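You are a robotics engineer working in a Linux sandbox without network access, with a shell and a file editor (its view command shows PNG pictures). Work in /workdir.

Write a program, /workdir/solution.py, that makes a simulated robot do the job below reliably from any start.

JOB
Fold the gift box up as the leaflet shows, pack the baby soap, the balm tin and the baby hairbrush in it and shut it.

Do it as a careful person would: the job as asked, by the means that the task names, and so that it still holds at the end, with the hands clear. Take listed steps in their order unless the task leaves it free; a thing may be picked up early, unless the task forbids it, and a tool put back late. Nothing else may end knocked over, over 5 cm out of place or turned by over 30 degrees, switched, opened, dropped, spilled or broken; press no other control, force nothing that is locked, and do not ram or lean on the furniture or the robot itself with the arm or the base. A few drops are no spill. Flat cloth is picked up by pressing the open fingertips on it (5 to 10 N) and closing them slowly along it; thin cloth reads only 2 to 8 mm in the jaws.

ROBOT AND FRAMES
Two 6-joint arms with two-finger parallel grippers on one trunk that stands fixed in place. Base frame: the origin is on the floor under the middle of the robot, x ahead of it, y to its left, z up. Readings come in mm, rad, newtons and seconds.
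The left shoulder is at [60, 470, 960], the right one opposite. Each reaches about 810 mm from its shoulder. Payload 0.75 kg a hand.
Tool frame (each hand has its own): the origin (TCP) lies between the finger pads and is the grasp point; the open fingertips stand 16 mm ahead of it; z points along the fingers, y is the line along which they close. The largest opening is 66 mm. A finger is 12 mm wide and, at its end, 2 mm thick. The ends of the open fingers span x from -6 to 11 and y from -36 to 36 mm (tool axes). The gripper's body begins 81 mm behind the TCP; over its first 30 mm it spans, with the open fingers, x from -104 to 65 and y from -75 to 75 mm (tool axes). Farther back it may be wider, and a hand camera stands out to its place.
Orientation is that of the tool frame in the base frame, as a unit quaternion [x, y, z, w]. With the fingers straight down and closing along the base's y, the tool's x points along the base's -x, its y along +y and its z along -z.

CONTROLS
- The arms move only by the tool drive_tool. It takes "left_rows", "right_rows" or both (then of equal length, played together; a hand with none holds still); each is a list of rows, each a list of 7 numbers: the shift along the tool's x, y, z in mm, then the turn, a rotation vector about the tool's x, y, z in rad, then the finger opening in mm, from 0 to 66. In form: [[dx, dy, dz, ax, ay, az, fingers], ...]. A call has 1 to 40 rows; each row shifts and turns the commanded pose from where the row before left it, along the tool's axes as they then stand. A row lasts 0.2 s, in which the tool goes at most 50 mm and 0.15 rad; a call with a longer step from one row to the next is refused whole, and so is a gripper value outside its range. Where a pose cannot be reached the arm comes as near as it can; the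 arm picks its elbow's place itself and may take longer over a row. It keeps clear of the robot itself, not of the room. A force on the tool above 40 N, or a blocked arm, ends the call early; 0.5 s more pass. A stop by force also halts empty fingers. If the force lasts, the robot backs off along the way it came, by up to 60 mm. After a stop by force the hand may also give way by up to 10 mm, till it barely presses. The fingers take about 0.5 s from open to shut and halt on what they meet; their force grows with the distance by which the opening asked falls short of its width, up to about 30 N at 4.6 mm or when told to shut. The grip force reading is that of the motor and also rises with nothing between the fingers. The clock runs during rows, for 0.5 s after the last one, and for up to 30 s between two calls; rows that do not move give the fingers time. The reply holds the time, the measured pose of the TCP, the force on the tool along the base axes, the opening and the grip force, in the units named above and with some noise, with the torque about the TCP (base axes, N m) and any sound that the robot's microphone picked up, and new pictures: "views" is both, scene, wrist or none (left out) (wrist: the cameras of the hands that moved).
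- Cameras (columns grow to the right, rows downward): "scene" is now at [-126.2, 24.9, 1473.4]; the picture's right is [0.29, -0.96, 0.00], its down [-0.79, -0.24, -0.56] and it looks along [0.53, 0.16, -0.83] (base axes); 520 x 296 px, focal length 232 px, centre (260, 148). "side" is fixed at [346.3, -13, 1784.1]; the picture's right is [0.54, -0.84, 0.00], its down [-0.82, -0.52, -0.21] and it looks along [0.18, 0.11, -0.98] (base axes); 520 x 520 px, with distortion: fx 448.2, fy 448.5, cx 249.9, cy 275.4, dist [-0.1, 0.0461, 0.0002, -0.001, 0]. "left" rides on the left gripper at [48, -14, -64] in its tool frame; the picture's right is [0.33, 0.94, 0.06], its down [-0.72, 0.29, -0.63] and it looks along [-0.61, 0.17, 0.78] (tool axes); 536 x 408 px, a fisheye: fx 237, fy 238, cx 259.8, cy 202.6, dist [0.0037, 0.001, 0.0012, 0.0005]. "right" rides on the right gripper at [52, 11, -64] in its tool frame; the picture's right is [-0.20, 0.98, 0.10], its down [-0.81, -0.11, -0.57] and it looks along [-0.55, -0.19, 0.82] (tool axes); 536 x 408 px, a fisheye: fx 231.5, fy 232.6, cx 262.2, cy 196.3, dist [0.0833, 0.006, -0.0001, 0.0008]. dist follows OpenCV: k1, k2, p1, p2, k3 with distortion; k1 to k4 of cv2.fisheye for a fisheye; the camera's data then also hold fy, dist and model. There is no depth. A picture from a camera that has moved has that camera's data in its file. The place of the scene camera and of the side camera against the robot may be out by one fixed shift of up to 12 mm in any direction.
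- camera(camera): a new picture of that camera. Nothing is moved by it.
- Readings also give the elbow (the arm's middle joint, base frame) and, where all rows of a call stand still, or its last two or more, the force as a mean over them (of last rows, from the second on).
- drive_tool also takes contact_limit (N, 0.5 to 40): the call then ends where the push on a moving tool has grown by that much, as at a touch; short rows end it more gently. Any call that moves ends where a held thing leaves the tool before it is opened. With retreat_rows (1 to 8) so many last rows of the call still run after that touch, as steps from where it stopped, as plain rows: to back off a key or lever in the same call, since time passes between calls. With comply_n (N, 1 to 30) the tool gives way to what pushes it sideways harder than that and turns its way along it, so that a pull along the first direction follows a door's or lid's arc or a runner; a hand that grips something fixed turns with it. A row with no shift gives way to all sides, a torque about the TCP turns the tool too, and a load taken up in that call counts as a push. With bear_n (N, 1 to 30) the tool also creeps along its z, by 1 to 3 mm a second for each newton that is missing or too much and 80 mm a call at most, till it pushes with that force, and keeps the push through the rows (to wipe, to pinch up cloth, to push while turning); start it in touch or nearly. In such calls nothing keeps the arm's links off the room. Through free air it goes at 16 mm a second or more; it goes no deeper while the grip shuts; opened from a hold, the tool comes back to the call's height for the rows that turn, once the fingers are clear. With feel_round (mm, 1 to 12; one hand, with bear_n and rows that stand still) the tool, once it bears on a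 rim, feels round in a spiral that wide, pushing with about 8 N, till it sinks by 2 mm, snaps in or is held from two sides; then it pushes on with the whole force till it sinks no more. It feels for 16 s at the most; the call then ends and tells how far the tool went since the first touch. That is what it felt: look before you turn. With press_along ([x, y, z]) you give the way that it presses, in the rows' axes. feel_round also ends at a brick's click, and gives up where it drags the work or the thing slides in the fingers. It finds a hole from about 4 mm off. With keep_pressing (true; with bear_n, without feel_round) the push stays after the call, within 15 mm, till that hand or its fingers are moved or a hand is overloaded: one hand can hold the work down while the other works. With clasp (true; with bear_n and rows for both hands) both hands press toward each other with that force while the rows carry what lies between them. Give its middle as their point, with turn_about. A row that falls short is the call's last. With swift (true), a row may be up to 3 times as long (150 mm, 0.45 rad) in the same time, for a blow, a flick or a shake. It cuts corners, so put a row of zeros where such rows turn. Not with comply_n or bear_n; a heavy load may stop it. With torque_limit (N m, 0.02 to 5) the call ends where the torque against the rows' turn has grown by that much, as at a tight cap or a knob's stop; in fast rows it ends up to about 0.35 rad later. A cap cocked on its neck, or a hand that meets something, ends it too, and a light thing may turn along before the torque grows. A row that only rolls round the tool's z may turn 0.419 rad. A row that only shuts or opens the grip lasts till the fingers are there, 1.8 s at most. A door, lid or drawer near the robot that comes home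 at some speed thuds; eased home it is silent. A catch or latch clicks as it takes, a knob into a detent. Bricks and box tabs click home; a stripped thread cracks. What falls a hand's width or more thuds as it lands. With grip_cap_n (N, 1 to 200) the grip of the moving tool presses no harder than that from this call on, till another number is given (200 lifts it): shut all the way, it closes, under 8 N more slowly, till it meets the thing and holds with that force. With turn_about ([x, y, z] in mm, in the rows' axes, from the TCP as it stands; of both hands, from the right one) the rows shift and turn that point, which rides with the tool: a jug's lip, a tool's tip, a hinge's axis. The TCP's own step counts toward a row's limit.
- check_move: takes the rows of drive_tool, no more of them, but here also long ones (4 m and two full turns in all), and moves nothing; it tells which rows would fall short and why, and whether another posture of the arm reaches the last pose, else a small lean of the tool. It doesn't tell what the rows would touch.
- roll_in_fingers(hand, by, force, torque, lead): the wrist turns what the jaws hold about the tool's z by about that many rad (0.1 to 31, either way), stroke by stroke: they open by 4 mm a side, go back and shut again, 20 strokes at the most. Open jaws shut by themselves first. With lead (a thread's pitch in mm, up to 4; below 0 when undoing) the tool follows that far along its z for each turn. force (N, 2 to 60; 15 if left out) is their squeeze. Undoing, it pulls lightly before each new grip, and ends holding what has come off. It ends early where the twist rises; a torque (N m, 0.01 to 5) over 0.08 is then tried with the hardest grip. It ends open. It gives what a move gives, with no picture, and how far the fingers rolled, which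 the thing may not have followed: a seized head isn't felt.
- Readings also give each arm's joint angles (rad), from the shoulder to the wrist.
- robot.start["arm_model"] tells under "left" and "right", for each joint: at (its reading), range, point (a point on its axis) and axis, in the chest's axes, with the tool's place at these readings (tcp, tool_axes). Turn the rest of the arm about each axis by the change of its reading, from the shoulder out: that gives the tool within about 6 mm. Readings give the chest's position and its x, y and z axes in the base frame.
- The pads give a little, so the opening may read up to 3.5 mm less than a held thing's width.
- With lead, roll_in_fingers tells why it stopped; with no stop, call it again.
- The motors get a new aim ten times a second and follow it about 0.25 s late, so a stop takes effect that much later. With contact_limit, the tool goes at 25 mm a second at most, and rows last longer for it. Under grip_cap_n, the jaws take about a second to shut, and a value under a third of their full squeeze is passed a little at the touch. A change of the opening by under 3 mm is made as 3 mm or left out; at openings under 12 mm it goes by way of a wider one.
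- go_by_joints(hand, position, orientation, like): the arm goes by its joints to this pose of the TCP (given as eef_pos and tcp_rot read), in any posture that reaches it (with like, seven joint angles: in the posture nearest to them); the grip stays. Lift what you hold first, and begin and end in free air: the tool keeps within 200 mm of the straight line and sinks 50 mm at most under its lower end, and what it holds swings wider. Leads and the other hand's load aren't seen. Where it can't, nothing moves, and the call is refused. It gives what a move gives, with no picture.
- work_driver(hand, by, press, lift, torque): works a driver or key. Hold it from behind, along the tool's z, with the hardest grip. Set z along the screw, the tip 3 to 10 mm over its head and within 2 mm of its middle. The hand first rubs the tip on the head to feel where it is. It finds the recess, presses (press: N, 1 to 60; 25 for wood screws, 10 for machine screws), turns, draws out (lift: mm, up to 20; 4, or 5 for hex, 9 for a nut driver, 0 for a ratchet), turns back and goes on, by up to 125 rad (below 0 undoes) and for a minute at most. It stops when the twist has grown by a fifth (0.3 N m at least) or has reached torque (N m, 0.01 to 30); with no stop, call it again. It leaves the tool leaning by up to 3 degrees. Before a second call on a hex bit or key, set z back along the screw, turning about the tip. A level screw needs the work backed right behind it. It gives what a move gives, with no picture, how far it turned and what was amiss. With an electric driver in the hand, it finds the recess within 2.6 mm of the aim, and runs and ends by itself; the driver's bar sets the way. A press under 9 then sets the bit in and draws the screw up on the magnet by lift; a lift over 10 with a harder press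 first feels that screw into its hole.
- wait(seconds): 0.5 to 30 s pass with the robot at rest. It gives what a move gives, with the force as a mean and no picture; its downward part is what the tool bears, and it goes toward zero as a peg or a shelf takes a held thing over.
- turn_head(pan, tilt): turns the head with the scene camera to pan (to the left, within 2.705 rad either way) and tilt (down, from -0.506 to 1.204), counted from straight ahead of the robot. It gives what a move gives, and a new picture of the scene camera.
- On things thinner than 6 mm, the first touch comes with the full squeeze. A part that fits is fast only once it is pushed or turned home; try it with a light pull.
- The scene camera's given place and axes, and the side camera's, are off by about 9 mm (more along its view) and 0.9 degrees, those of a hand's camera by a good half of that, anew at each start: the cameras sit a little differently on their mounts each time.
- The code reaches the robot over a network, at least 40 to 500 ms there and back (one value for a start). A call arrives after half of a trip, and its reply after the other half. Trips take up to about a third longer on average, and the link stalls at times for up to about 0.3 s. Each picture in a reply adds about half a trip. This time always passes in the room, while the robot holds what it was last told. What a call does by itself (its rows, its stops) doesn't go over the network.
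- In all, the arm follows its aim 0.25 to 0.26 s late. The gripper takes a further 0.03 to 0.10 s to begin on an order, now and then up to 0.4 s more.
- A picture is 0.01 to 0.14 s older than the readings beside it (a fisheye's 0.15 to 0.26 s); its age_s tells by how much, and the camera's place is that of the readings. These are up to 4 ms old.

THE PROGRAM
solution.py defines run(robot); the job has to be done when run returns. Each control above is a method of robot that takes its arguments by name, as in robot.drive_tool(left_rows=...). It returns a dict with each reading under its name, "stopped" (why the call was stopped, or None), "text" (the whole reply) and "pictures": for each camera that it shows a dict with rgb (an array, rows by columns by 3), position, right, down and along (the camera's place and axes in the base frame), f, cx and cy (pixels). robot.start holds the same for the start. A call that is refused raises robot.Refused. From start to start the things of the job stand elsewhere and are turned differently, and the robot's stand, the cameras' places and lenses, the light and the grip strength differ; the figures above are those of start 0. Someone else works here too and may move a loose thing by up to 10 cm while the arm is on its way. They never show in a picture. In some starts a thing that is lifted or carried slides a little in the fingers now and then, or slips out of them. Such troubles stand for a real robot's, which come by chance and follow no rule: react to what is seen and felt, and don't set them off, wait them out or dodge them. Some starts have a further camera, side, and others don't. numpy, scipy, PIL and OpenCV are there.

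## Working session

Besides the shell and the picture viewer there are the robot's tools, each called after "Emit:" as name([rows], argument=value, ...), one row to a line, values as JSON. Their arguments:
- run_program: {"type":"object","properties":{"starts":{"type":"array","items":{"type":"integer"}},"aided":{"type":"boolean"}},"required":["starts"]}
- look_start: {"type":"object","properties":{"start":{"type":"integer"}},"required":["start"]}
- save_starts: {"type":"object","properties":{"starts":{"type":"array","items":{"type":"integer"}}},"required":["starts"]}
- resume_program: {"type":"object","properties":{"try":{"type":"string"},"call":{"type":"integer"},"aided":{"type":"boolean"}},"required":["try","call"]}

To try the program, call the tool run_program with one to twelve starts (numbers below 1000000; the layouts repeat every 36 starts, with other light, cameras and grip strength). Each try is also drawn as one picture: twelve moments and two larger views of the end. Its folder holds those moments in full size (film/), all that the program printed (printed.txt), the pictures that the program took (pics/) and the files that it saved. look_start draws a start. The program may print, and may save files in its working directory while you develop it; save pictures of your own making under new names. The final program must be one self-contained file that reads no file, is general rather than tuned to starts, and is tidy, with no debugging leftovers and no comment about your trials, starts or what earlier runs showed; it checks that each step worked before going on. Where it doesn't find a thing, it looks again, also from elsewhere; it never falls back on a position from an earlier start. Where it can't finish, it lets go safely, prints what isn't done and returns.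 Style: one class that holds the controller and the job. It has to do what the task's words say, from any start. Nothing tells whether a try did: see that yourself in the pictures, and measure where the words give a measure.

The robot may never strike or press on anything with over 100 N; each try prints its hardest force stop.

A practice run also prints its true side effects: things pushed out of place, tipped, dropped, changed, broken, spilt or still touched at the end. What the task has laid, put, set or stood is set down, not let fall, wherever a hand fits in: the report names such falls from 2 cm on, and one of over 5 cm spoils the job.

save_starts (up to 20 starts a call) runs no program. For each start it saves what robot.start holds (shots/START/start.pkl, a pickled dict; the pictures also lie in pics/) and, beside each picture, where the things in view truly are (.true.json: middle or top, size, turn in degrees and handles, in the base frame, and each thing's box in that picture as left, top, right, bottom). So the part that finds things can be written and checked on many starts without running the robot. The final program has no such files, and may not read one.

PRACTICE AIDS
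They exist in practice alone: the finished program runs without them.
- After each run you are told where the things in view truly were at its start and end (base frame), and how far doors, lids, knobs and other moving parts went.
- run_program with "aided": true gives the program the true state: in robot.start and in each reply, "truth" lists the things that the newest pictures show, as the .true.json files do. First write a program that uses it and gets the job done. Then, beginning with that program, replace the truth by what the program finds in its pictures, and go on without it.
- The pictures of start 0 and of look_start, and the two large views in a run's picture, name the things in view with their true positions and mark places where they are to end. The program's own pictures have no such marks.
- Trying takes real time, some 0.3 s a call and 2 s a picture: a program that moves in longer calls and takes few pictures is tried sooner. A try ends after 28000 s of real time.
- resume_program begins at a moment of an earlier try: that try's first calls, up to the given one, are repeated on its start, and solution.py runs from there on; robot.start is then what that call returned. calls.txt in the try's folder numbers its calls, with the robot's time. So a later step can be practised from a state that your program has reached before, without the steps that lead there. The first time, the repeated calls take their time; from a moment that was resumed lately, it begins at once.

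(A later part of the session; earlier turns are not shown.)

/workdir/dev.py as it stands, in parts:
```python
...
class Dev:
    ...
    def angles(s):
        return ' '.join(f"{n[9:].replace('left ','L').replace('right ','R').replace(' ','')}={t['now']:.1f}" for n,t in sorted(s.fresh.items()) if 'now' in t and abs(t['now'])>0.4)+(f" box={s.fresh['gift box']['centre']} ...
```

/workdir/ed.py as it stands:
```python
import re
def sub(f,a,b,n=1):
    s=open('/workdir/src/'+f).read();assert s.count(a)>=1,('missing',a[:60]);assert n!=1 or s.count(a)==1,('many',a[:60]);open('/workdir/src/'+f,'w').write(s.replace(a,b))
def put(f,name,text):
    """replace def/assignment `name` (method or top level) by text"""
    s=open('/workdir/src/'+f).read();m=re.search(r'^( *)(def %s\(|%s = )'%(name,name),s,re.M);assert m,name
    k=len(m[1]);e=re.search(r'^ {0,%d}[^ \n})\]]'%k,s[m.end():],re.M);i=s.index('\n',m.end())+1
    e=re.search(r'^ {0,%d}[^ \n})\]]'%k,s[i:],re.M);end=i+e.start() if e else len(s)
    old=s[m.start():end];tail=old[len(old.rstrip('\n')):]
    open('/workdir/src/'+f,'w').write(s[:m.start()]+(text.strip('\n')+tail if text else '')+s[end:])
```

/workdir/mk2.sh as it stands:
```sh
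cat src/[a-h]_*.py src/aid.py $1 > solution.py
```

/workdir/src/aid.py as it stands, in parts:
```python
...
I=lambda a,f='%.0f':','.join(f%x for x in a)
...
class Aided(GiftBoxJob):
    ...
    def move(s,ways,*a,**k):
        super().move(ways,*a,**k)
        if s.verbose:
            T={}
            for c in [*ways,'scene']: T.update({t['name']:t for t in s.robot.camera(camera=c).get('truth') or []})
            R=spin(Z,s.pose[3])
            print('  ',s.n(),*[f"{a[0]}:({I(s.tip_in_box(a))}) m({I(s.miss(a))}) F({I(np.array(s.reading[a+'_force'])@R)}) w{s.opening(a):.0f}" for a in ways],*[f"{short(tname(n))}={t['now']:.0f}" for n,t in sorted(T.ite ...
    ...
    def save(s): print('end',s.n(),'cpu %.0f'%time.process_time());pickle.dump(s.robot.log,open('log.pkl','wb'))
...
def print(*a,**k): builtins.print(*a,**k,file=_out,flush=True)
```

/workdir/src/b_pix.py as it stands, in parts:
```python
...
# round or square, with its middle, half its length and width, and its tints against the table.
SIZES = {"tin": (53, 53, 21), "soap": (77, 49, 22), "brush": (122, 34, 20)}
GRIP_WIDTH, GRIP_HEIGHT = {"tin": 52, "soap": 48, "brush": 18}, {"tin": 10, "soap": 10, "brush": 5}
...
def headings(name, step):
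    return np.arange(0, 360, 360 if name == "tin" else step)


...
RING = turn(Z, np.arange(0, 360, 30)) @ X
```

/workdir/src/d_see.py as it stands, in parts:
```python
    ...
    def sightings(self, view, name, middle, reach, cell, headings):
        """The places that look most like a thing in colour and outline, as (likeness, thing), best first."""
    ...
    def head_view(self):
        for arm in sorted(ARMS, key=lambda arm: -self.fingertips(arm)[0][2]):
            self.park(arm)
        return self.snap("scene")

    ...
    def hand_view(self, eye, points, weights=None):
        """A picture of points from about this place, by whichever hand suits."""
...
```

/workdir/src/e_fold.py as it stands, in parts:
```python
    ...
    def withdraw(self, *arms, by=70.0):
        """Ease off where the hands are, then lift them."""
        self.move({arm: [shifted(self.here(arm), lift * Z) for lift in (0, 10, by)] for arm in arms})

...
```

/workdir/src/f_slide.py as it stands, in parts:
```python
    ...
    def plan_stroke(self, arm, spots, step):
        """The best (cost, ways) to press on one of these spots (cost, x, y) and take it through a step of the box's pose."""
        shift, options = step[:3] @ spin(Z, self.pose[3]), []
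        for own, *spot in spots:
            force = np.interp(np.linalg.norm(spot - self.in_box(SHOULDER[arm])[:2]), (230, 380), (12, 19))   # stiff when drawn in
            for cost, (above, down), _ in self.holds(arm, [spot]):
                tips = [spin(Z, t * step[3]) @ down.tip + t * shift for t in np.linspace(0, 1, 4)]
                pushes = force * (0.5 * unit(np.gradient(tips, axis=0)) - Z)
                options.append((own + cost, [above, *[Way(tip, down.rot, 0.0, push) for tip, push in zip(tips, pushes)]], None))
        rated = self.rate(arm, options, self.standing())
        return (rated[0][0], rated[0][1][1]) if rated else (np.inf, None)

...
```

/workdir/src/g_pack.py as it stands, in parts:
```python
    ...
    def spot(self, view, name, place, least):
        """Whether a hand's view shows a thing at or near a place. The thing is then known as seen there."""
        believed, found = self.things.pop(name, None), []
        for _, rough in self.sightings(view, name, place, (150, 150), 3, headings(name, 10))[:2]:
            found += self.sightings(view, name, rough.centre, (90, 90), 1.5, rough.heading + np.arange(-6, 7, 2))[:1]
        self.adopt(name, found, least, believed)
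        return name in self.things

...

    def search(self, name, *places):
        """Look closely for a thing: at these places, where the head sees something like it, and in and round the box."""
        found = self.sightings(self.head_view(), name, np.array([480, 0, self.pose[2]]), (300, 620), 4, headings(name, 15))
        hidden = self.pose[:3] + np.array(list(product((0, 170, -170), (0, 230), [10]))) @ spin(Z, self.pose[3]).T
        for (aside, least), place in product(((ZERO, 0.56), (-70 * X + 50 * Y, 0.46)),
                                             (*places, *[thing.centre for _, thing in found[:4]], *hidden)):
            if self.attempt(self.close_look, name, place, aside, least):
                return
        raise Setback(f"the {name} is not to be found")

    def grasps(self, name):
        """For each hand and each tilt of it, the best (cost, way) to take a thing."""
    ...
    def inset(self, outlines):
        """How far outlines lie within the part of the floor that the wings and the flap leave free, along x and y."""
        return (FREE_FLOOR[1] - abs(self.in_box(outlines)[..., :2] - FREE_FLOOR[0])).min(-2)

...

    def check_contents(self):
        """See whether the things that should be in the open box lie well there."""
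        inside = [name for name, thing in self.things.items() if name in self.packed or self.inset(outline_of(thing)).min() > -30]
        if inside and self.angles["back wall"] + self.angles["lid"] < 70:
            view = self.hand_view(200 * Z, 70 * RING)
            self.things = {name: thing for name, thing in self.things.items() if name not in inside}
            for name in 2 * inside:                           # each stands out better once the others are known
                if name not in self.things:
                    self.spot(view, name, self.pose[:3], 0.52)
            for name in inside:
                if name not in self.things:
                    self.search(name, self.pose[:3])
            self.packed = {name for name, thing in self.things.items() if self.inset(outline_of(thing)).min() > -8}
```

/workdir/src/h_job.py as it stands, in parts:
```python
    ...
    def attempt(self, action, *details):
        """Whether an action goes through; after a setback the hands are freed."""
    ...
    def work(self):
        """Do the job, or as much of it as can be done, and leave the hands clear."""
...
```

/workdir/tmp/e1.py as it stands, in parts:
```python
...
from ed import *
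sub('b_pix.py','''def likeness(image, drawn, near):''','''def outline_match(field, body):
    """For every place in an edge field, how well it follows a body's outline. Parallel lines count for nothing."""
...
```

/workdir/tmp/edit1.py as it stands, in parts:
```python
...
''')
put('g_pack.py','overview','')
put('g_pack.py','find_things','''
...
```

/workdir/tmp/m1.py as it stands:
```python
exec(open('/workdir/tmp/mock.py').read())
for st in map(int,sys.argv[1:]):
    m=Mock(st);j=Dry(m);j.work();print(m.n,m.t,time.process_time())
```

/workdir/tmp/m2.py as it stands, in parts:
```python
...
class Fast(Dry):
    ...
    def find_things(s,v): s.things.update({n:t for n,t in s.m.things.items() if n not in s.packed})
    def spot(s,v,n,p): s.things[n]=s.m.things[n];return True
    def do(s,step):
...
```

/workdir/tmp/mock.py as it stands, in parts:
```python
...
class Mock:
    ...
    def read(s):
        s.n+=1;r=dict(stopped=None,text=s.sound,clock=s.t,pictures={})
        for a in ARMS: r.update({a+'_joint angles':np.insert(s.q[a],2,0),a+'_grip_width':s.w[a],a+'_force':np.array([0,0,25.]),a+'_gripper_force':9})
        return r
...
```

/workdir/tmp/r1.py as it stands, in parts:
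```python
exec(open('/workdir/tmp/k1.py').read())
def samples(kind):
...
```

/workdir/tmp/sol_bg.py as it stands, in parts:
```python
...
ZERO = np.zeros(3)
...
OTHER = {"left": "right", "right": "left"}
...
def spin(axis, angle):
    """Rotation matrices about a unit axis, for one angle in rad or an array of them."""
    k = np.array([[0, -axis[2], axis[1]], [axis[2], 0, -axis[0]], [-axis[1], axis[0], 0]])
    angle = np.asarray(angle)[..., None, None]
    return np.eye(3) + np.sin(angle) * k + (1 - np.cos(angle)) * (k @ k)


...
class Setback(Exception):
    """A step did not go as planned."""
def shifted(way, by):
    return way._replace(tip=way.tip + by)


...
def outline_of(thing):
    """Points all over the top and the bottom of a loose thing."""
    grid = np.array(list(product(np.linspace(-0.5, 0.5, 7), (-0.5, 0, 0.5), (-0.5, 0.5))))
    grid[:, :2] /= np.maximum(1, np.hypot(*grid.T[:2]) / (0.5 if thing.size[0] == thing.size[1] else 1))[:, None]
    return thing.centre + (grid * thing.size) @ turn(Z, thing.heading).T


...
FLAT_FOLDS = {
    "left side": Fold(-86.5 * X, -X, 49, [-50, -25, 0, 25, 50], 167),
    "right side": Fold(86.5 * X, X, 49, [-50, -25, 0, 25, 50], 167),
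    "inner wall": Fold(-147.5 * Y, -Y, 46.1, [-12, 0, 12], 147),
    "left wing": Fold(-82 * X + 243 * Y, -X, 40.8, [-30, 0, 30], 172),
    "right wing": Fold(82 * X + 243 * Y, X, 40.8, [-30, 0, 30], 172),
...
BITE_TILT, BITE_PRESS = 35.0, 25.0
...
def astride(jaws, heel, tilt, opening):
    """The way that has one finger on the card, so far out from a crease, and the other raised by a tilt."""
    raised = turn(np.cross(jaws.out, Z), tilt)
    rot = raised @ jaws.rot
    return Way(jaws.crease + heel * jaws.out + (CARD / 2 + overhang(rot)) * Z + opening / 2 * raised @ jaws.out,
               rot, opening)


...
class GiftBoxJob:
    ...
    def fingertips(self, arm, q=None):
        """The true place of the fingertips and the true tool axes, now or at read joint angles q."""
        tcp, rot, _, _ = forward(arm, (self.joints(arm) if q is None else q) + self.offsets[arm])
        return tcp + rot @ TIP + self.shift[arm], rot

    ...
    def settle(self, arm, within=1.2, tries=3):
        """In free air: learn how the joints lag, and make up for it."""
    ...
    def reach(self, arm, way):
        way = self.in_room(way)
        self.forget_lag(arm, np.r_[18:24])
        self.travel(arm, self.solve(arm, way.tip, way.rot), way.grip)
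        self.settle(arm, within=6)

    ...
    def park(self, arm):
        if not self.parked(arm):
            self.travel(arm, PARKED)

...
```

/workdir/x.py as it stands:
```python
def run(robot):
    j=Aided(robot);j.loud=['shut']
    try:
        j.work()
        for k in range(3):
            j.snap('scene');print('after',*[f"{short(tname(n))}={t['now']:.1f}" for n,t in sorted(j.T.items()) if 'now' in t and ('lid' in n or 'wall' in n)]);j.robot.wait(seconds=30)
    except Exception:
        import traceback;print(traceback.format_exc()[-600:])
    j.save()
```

```bash
cd /workdir && export OMP_NUM_THREADS=1 && cat > tmp/edit2.py <<'EOF'
import sys; sys.path.insert(0,'/workdir')
from ed import *
sub('b_pix.py','SIZES = {"tin": (53, 53, 21), "soap": (77, 49, 22), "brush": (122, 34, 20)}','SIZES = {"soap": (77, 49, 22), "tin": (53, 53, 21), "brush": (122, 34, 20)}')
put('g_pack.py','search','''
    def search(self, name, *places):
        """Look closely for a thing: at these places, where the head sees something like it, in the box, and all over."""
        middle = np.array([480, 0, self.pose[2]])
        likely = [thing.centre for _, thing in self.sightings(self.head_view(), name, middle, (300, 620), 4, headings(name, 15))]
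        places = (*places, *likely[:3], self.pose[:3], *middle + list(product((-150, 80), (-120, 120, -360, 360), [0])))
        for (aside, least), place in product(((ZERO, 0.56), (50 * Y - 70 * X, 0.47)), places):
            if self.attempt(self.close_look, name, place, aside, least):
                return
        raise Setback(f"the {name} is not to be found")
''')
put('g_pack.py','check_contents','''
    def lying_inside(self, slack):
        return {name for name, thing in self.things.items() if self.inset(outline_of(thing)).min() > -slack}

    def check_contents(self):
        """See whether the things that should be in the open box lie well there."""
        inside = [name for name in SIZES if name in self.packed | self.lying_inside(30)]
        if inside and self.angles["back wall"] + self.angles["lid"] < 70:
            view = self.hand_view(200 * Z, 70 * RING)
            self.things = {name: thing for name, thing in self.things.items() if name not in inside}
            for name in 2 * inside:                           # each stands out better once the others are known
                if name not in self.things:
                    self.spot(view, name, self.pose[:3], 0.56)
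            for name in inside:
                if name not in self.things:
                    self.search(name, self.pose[:3])
            self.packed = self.lying_inside(8)
''')
EOF
python3 tmp/edit2.py && sh mk2.sh x.py && cat > tmp/r4.py <<'EOF'
exec(open('/workdir/tmp/r1.py').read())
for k,(tag,j,v,place,T) in enumerate(samples('hand')):
    inside=[n for n in SIZES if n in T and j.inset(outline_of(T[n])).min()>-30]
    if not inside or np.linalg.norm(place-j.pose[:3])>5: continue
    j.things={m:t for m,t in T.items() if m not in inside};o=[]
    ad=j.adopt
    def adopt(name,found,*a): o.append(name[0]+'%.2f'%max([0]+[f[0] for f in found]));ad(name,found,*a)
    j.adopt=adopt
    for n in 2*inside:
        if n not in j.things: j.spot(v,n,j.pose[:3],.56)
    print(tag,*o,*[n[0]+':'+I((j.things[n].centre-T[n].centre)[:2]) if n in j.things else n+' LOST' for n in inside])
EOF
time python3 tmp/r4.py; time python3 tmp/m1.py 7 > /dev/null; tail -c 2500 out.txt
```

```text
098_108_1195 b0.80 b:-7,-9
098_108_1223 s0.78 b0.79 s:-0,-7 b:-5,-10
098_108_1252 s0.83 t0.86 b0.80 s:-2,-8 t:-7,-7 b:-7,-11
098_75_1069 b0.80 b:-8,-0
098_75_1098 s0.81 b0.79 s:-3,3 b:-9,0
098_75_1125 s0.79 t0.86 b0.79 s:-2,3 t:-8,4 b:-7,-1
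098_79_1093 b0.63 b:2,1
098_79_1130 b0.71 b:3,1
098_79_1245 b0.80 b:3,2
098_79_1290 b0.80 b:3,2
098_81_0962 b0.78 b:-1,2
098_81_0991 s0.87 b0.78 s:3,2 b:1,2
098_81_1523 s0.86 s:4,1
098_81_1638 s0.86 s:2,2
098_81_1718 s0.87 s:2,2
098_86_1198 b0.80 b:5,3
098_86_1229 s0.76 b0.80 s:2,5 b:4,2
098_86_1259 s0.87 t0.85 b0.73 s:0,5 t:5,4 b:5,1
real	0m30.815s
user	0m29.989s
sys	0m0.693s

real	3m7.916s
user	3m6.314s
sys	0m0.611s
```

```bash
cd /workdir && export OMP_NUM_THREADS=1 && cat tmp/ld.py; ls -la out.txt; (python3 tmp/m1.py 7 > tmp/m1.out 2>&1; head -c 1200 tmp/m1.out; echo ...; tail -c 1200 tmp/m1.out)
```

```text
import sys,pickle,glob
exec(open('/workdir/solution.py').read())
print=builtins.print
def load(run,tag):
    global L
    L=pickle.load(open(glob.glob(f'/workdir/runs/{run}*')[0]+'/log.pkl','rb'))
    class R: start=L[0]['r'];Refused=Exception
    return Aided(R,(run,tag))
-rw-r--r-- 1 agent agent 0 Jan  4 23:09 out.txt
35 cal 477,205,732,8 err -4,-1,1 -0.0,-0.1,0.2,0.1,0.0,-0.2 -1,-2,-2 0.0,0.3,0.0,0.1,0.0,0.1 -1,2,2 cpu 4
42 see soap 245,-46,352 0.61 err -0,0,0
48 see tin 378,-66,-4 0.86 err 1,0
54 see brush 478,-168,332 0.83 err 2,2,-1
57 see brush 477,-167,332 0.71 err 0,3,-1
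68 laid brush 410,-370,315
74 see tin 380,-64,-6 0.81 err 4,2
85 laid tin 470,-310,45
91 see soap 243,-42,352 0.51 err -1,5,0
94 see soap 243,-44,352 0.52 err -2,3,0
105 laid soap 310,-390,225
108 slide from 477,205,732,8 gap -77,-185,0,-8 l(0,280)186 r(-50,-170)206
180 cal 402,21,733,0 err -2,-0,2 -0.1,-0.0,0.1,0.0,0.1,-0.2 -1,-2,-0 -0.1,-0.0,0.1,0.0,0.1,-0.0 -1,2,1 cpu 30
186 right side 6 left: 196 look rs=31
207 right side 6 left: 217 look rs=64
231 set the right side upright 2 left: 242 look rs=92 rfe=-40 rbe=-40
249 left side 3 left: 258 look ls=32
268 left side 4 left: 277 look ls=65
292 set the left side upright 1 left: 302 look ls=93 lfe=-40 lbe=-40
314 right front ear 4 right: 325 look rs=81 rfe=87/90
337 right back ear 6 left: 348 look rs=81 rbe=87/90
361 left front ear 7 right: 372 look ls=82 lfe=86/90
385 left front ear 4 right: 395 look ls=82 lfe=90
407 left back ear 4 left: 417 look ls=82 lbe=87/90
423 inner...
rfe=85/90 rbe=86/90 rw=96
626 left wing 0 left: 635 look rfe=85/90 rbe=86/90 lw=32
645 left wing 0 left: 654 look rfe=85/90 rbe=86/90 lw=64
665 left wing 0 left: 674 look rfe=85/90 rbe=86/90 lw=97
680 flap 0 left: 689 look rfe=85/90 rbe=85/90 flap=31
699 flap 0 left: 708 look rfe=86/90 rbe=85/90 flap=50
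722 raise the back wall 2 left: 732 look rfe=86/90 lbe=86/90 rbe=84/90 bw=26
736 see brush 412,-370,316 0.76 err 0,4,-0
747 laid brush 397,-21,180
747 pack the brush 1 right: 756 look rfe=86/90 lbe=86/90 rbe=84/90
759 see brush 398,-27,184 0.62 err 2,-4,4
763 see soap 306,-394,226 0.77 err -3,1,1
774 laid soap 374,68,0
774 pack the soap 1 right: 783 look rfe=86/90 lbe=86/90 rbe=84/90
786 see soap 369,69,-2 0.86 err -1,2,-1
786 see brush 398,-27,184 0.63 err 2,-4,4
790 see tin 468,-308,-4 0.81 err -2,5
801 laid tin 442,40,150
801 pack the tin 1 right: 810 look rfe=86/90 lbe=85/90 rbe=85/90
813 see soap 368,69,0 0.84 err -3,2,1
813 see tin 441,44,-6 0.87 err 1,3
813 see brush 393,-24,180 0.68 err -2,-1,-0
838 shut the lid 3 left: 849 look rfe=86/90 lbe=86/90 rbe=86/90 bw=88 lid=97/93 lw=98/90 rw=95/90 flap=55/86
The box is folded, packed and shut.
851 1862.1000000000006 173.633210828
```

```bash
cd /workdir && cat tmp/lg.py; grep -n -B1 -A1 '!' runs/098*start86/out.txt | grep -v '^[0-9]*-   [0-9]' | cut -c1-130 | head -50; ls runs/098*start86 | head -20; du -sh runs; df -h . | tail -1
```

```text
import pickle,glob,sys
L=pickle.load(open(glob.glob(f'/workdir/runs/{sys.argv[1]}*')[0]+'/log.pkl','rb'))
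I=lambda a,f='%.0f':','.join(f%x for x in a)
for i in range(int(sys.argv[2]),min(len(L),int(sys.argv[3])+1)):
    r=L[i]['r']
    if 'clock' in r: print(i,L[i]['tag'][:5],r['clock'],*[f"{a[0]}({I(r[a+'_eef_pos'])}) F({I(r[a+'_force'])}) w{r[a+'_grip_width']} g{r[a+'_gripper_force']}" for a in sys.argv[4:] or ('left','right')],r['stopped'] or '')
13-220 right side 6 left: 229 look rs=8
14:   ! 239 row 5 (left hand): 43 N 
15-239 right side 5 left: Setback: stopped in row 5 (left hand): the force on the tool passed its limit at 43 N 
--
35-678 true the left side 0 left: 687 look d(-9,1,-0,0) ls=90 wt=-6/1 iw=21/16
36:   ! 706 row 2 (right hand): the held thing left the tool
37:   ! 709 row 3 (right hand): the held thing left the tool
38:   ! 711 row 5 (right hand): the held thing left the tool
39-738 roll the inner wall in 5 right: 748 look lfe=94/90 rfe=94/90 fw=89 wt=90/78 iw=90/101
40:   ! 751 heard: click, click
41-758 press the tabs home 0 right: 767 look lfe=94/90 rfe=94/90 fw=89
--
44-825 right wing 0 left: 834 look d(-4,0,-0,1) rfe=94/90 rw=36
45:   ! 841 row 5 (left hand): 49 N 
46-841 right wing 0 left: Setback: stopped in row 5 (left hand): the force on the tool passed its limit at 49 N 
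47-853 look d(-4,-2,-0,2) rfe=94/90 rw=51/53
48:   ! 862 row 4 (left hand): 44 N 
49-862 right wing 0 left: Setback: stopped in row 4 (left hand): the force on the tool passed its limit at 44 N 
50-874 look d(-6,-3,-0,3) rfe=94/90 rw=63
51:   ! 881 row 6 (left hand): 43 N 
52-881 right wing 0 left: Setback: stopped in row 6 (left hand): the force on the tool passed its limit at 43 N 
--
56-936 slide from 410,18,734,7 gap -10,2,0,-7 l(0,280)22 r(0,40)6
57:   ! 949 row 6 (left hand): 41 N 
58-Setback: stopped in row 6 (left hand): the force on the tool passed its limit at 41 N 
calls.txt
film
film.png
log.pkl
out.txt
pics
printed.txt
solution.py
5.1G	runs
/dev/vda        252G  8.0G   74G  10% /
```

```bash
cd /workdir && ls -d runs/098*; python3 -c "
from PIL import Image;import glob
f=glob.glob('runs/098*start86/film.png')[0];im=Image.open(f);print(im.size)"
```

```text
runs/098_start108
runs/098_start75
runs/098_start79
runs/098_start81
runs/098_start86
(1280, 1000)
```

View /workdir/runs/098_start86/film.png

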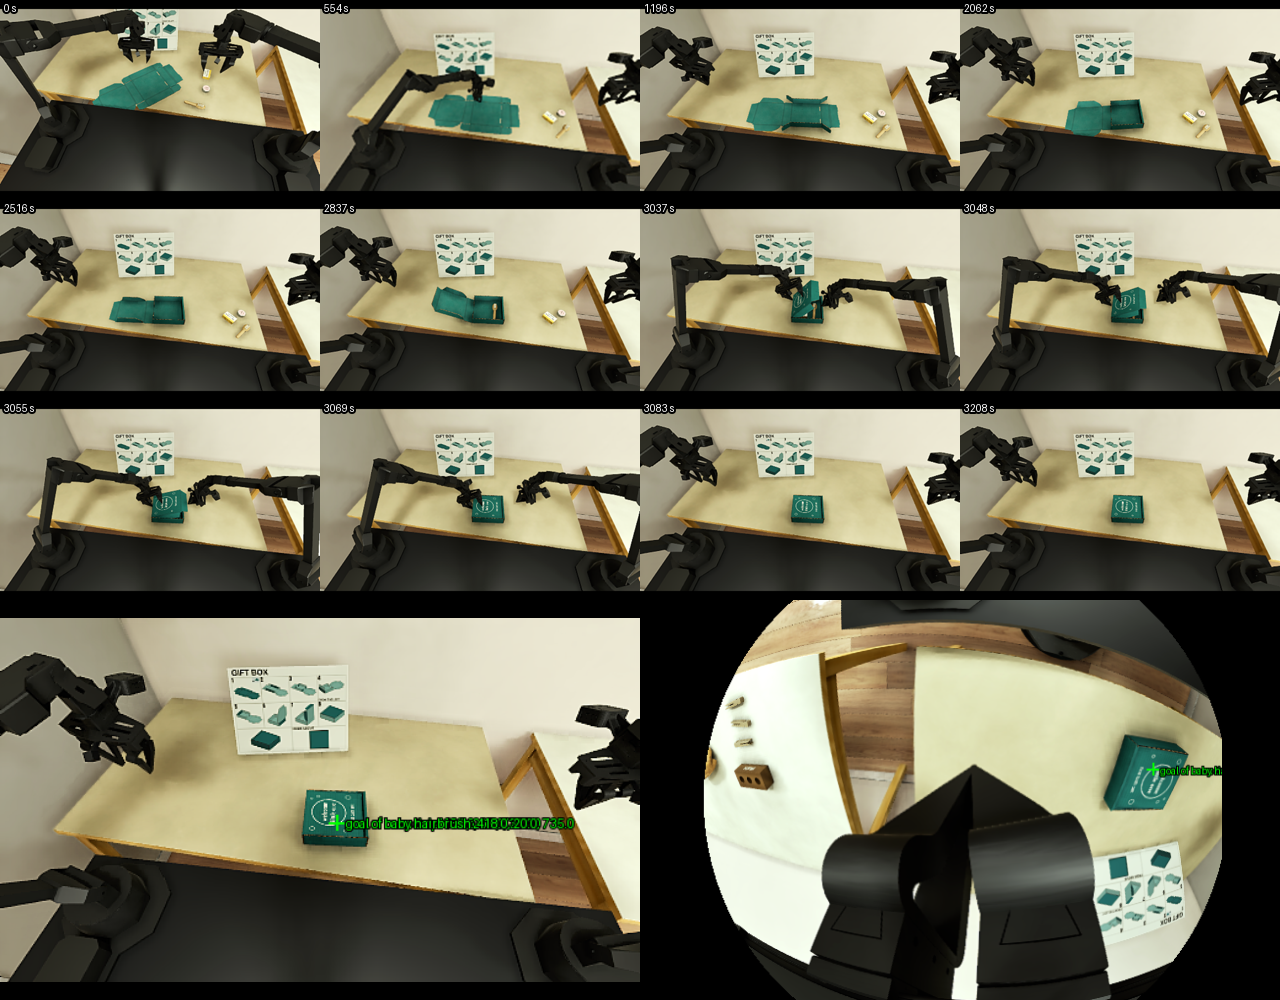

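```bash
cd /workdir && python3 tmp/lg.py 098_start86 232 239 left | cut -c1-110; python3 tmp/lg.py 098_start86 818 825 left| cut -c1-110; python3 tmp/lg.py 098_start86 837 841 left| cut -c1-110;  python3 tmp/lg.py 098_start86 858 862 left| cut -c1-110; python3 tmp/lg.py 098_start86 939 949 | cut -c1-130; sed -n 52,64p runs/098_start86/out.txt | cut -c1-120
```

```text
232 drive 551.7 l(510,74,770) F(1,-0,2) w65.8 g0.1 
233 drive 552.9 l(510,77,767) F(-2,2,1) w65.8 g0.1 
234 drive 554.2 l(510,77,758) F(-4,2,1) w65.8 g0.0 
235 drive 557.1 l(511,77,754) F(1,0,23) w65.5 g0.0 
236 drive 559.0 l(509,77,754) F(-1,2,32) w59.7 g7.9 
237 drive 560.9 l(506,77,757) F(-3,3,35) w58.9 g9.0 
238 drive 563.0 l(503,80,760) F(-5,4,36) w57.1 g10.5 
239 drive 564.5 l(503,82,765) F(-0,1,0) w60.6 g2.4 stopped in row 5 (left hand): the force on the tool passed 
818 drive 2002.1 l(447,280,757) F(-2,2,1) w66.1 g0.0 
819 drive 2005.0 l(446,281,753) F(-0,1,23) w65.8 g0.1 
820 drive 2006.9 l(444,281,753) F(-2,2,30) w61.2 g6.3 
821 drive 2008.4 l(441,282,756) F(0,0,28) w59.2 g9.4 
822 drive 2010.1 l(439,286,761) F(-6,2,32) w55.1 g10.9 
823 drive 2011.8 l(440,285,767) F(5,-0,18) w44.7 g7.0 
824 drive 2014.9 l(448,287,772) F(2,-0,8) w64.7 g0.1 
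825 drive 2017.4 l(444,288,840) F(-0,1,-2) w66.1 g0.0 
837 drive 2043.1 l(434,282,756) F(1,-0,1) w66.1 g0.0 
838 drive 2046.0 l(434,283,753) F(-2,1,26) w65.8 g0.0 
839 drive 2048.3 l(430,282,753) F(-2,2,29) w59.2 g5.6 
840 drive 2050.1 l(422,284,756) F(-6,2,35) w46.4 g2.0 
841 drive 2051.7 l(419,286,759) F(0,-0,5) w33.9 g1.2 stopped in row 5 (left hand): the force on the tool passe
858 drive 2086.2 l(415,280,757) F(1,-0,1) w65.8 g0.0 
859 drive 2089.1 l(414,281,753) F(-1,0,23) w65.8 g0.7 
860 drive 2091.3 l(408,280,753) F(-2,2,30) w53.9 g3.0 
861 drive 2093.2 l(401,283,756) F(-4,2,34) w40.9 g0.8 
862 drive 2094.6 l(398,285,758) F(1,-0,2) w28.4 g1.1 stopped in row 4 (left hand): the force on the tool passe
939 drive 2281.0 l(379,299,759) F(0,-0,-1) w0.0 g9.1 r(255,-424,1065) F(1,1,1) w0.0 g24.2 
940 drive 2282.7 l(378,299,752) F(-4,2,18) w0.0 g9.2 r(255,-424,1065) F(2,1,1) w0.0 g24.3 
941 drive 2284.3 l(378,299,753) F(-2,1,19) w0.0 g9.5 r(255,-424,1065) F(1,0,1) w0.0 g24.2 
942 drive 2289.4 l(378,299,753) F(-3,0,20) w0.0 g9.3 r(401,59,824) F(-3,-3,0) w0.0 g24.1 
943 drive 2290.7 l(378,299,753) F(-1,2,20) w0.0 g9.1 r(398,55,820) F(-3,-3,-0) w0.0 g24.1 
944 drive 2292.4 l(378,299,753) F(-2,1,18) w0.0 g9.4 r(396,58,757) F(-2,-3,1) w0.0 g24.3 
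945 drive 2293.7 l(378,299,753) F(-2,1,20) w0.0 g9.5 r(394,55,754) F(4,5,-1) w0.0 g24.2 
946 drive 2295.4 l(378,299,752) F(-2,-0,15) w0.0 g9.2 r(393,55,750) F(-2,-2,13) w0.0 g23.7 
947 drive 2297.0 l(378,299,752) F(-0,1,17) w0.0 g9.3 r(393,55,749) F(2,3,17) w0.0 g24.4 
948 drive 2298.7 l(379,299,752) F(-11,1,21) w0.0 g9.9 r(389,55,749) F(11,0,16) w0.0 g24.6 
949 drive 2300.6 l(385,300,753) F(1,1,8) w0.0 g0.0 r(386,55,750) F(-2,-2,1) w0.0 g24.6 stopped in row 6 (left hand): the force on 
881 right wing 0 left: Setback: stopped in row 6 (left hand): the force on the tool passed its limit at 43 N 
893 look d(-3,-2,-0,1) rfe=94/90 rw=63/62
907 right wing 0 left: 916 look rfe=94/90 rw=97/94
916 slide from 370,23,734,15 gap 30,-3,0,-15 l(-50,220)86 r(0,-30)22
936 slide from 410,18,734,7 gap -10,2,0,-7 l(0,280)22 r(0,40)6
   ! 949 row 6 (left hand): 41 N 
Setback: stopped in row 6 (left hand): the force on the tool passed its limit at 41 N 
965 look lfe=94/90 rfe=94/90
977 left wing 2 left: 986 look lfe=94/90 lw=20
997 left wing 2 left: 1006 look lfe=94/90 lw=37/35
1018 left wing 1 left: 1027 look lfe=94/90 lw=69/67
1038 left wing 1 left: 1047 look lfe=94/90 lw=95 rw=97/94
1061 flap 0 left: 1070 look flap=17/19
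```

```bash
cd /workdir && export OMP_NUM_THREADS=1 && cat > tmp/edit3.py <<'EOF'
import sys; sys.path.insert(0,'/workdir')
from ed import *
put('e_fold.py','bite','''
    def press_on(self, arm, force):
        """The push to ask for, so that a hand that presses down goes on with this force."""
        return (self.push[arm][2] - 0.6 * (force - self.reading[arm + "_force"][2])) * Z

    def pry(self, arm, jaws, width, harder):
        """Lift a flat panel's edge by friction. The jaws stop short of the panel's width, so that it cannot buckle."""
        for tilt, cap in ((-2.6, 9), (0.5, 11), (6, 13), (15, 14), (24, 14), (BITE_TILT, 13)):
            way = astride(jaws, self.heel(arm, jaws), tilt, self.opening(arm) - 3 * (tilt < 0))
            way = way._replace(grip=width - 1, push=self.press_on(arm, BITE_PRESS) - 3 * jaws.out)
            self.move({arm: [way] * (4 if tilt < 0 else 1)}, pace=0.7 if tilt > 1 else 1.5, grip_cap_n=cap + harder)
            if self.opening(arm) < width + 0.5:
                return

    def roll_over(self, arm, jaws, edge, angle, goal):
        """Take the edge of a panel that stands at an angle farther round, but not beyond a goal."""
        low = angle <= 30
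        steps = [(1, 9), (10, 11), (22, 12), (BITE_TILT, 12)] if low else [(1, 9), (15, 16), (BITE_TILT, 20), (BITE_TILT, 20)]
        if angle > 50:
            steps.append((min(BITE_TILT, 185 - goal), 20))
        for n, (tilt, cap) in enumerate(steps):
            heel, opening = self.heel(arm, jaws), self.opening(arm)
            if low and opening < edge + 0.5:
                return
            at_goal = -heel * np.sin(np.radians(goal)) / np.sin(np.radians(goal - BITE_TILT))
            least = max(opening - 13, 19, at_goal - 3, (edge + 1) * low)
            way = astride(jaws, heel, tilt, max(least, opening - np.interp(angle, (20, 45), (0 if n else 3, 13))))
            way = way._replace(grip=least, push=self.press_on(arm, BITE_PRESS + 1))
            self.move({arm: [way] * (1 if n else 4)}, pace=np.interp(angle, (5, 25), (1.2, 3)), grip_cap_n=cap)

    def bite(self, plan, name, tries):
        """With one finger pressing beside the crease, push a panel's edge with the other and roll it over."""
        (_, arm, (_, _, jaws)), fold = plan, FLAT_FOLDS[name]
        angle = self.angles[name] + (name == "inner wall") * self.angles["wall top"]
        edge, height = fold.width * np.cos(np.radians(angle)) + angle / 30, fold.width * np.sin(np.radians(angle))
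        level = astride(jaws, max(edge - 62, -fold.width - 2), -2.6 if angle < 6 else 1, 66)
        self.park(OTHER[arm])
        self.reach(arm, shifted(level, 70 * Z))
        self.move({arm: [shifted(level, (6 + height) * Z)]})
        self.settle(arm)
        if height > 3:
            self.move({arm: [shifted(level, 5 * Z)]}, pace=15)
        self.move({arm: [level, level._replace(push=-BITE_PRESS * Z)]}, pace=3)
        if angle < 6:
            self.pry(arm, jaws, fold.width, 1.5 * (tries % 4))
        else:
            self.roll_over(arm, jaws, edge, angle, fold.overbend)
        across = spin(Z, -self.pose[3]) @ self.fingertips(arm, self.aim[arm])[1][:, 1]
        heel, tilt = self.heel(arm, jaws), np.degrees(np.arctan(across[2] / (across @ jaws.out)))
        ways = [astride(jaws, heel, tilt, wider)._replace(push=-10 * Z) for wider in np.r_[self.opening(arm):66:5, 66]]
        self.move({arm: [ways[0]._replace(grip=self.grip[arm]), *ways]})
        self.withdraw(arm)
''')
sub('f_slide.py','(230, 380), (12, 19))','(230, 450), (12, 19))')
EOF
python3 tmp/edit3.py && cat > x.py <<'EOF'
def run(robot):
    j=Aided(robot)
    try:
        j.work()
    except Exception:
        import traceback;print(traceback.format_exc()[-600:])
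    j.save()
EOF
sh mk2.sh x.py && sed -i 's/def spot(s,v,n,p):/def spot(s,v,n,*p):/' tmp/m2.py && python3 tmp/m2.py 2 | cut -c1-600
```

```text
 2: brush 16 590,-70; tin 20 690,-190; > 340,-100,0; > 385,-140,15; ftlbe 16; > 430,-100,15; brush 84 390,-290; b@-4,56,0,5; s@-28,-32,0,4; t@40,4,0,23; The box is folded, packed and shut.; 
```

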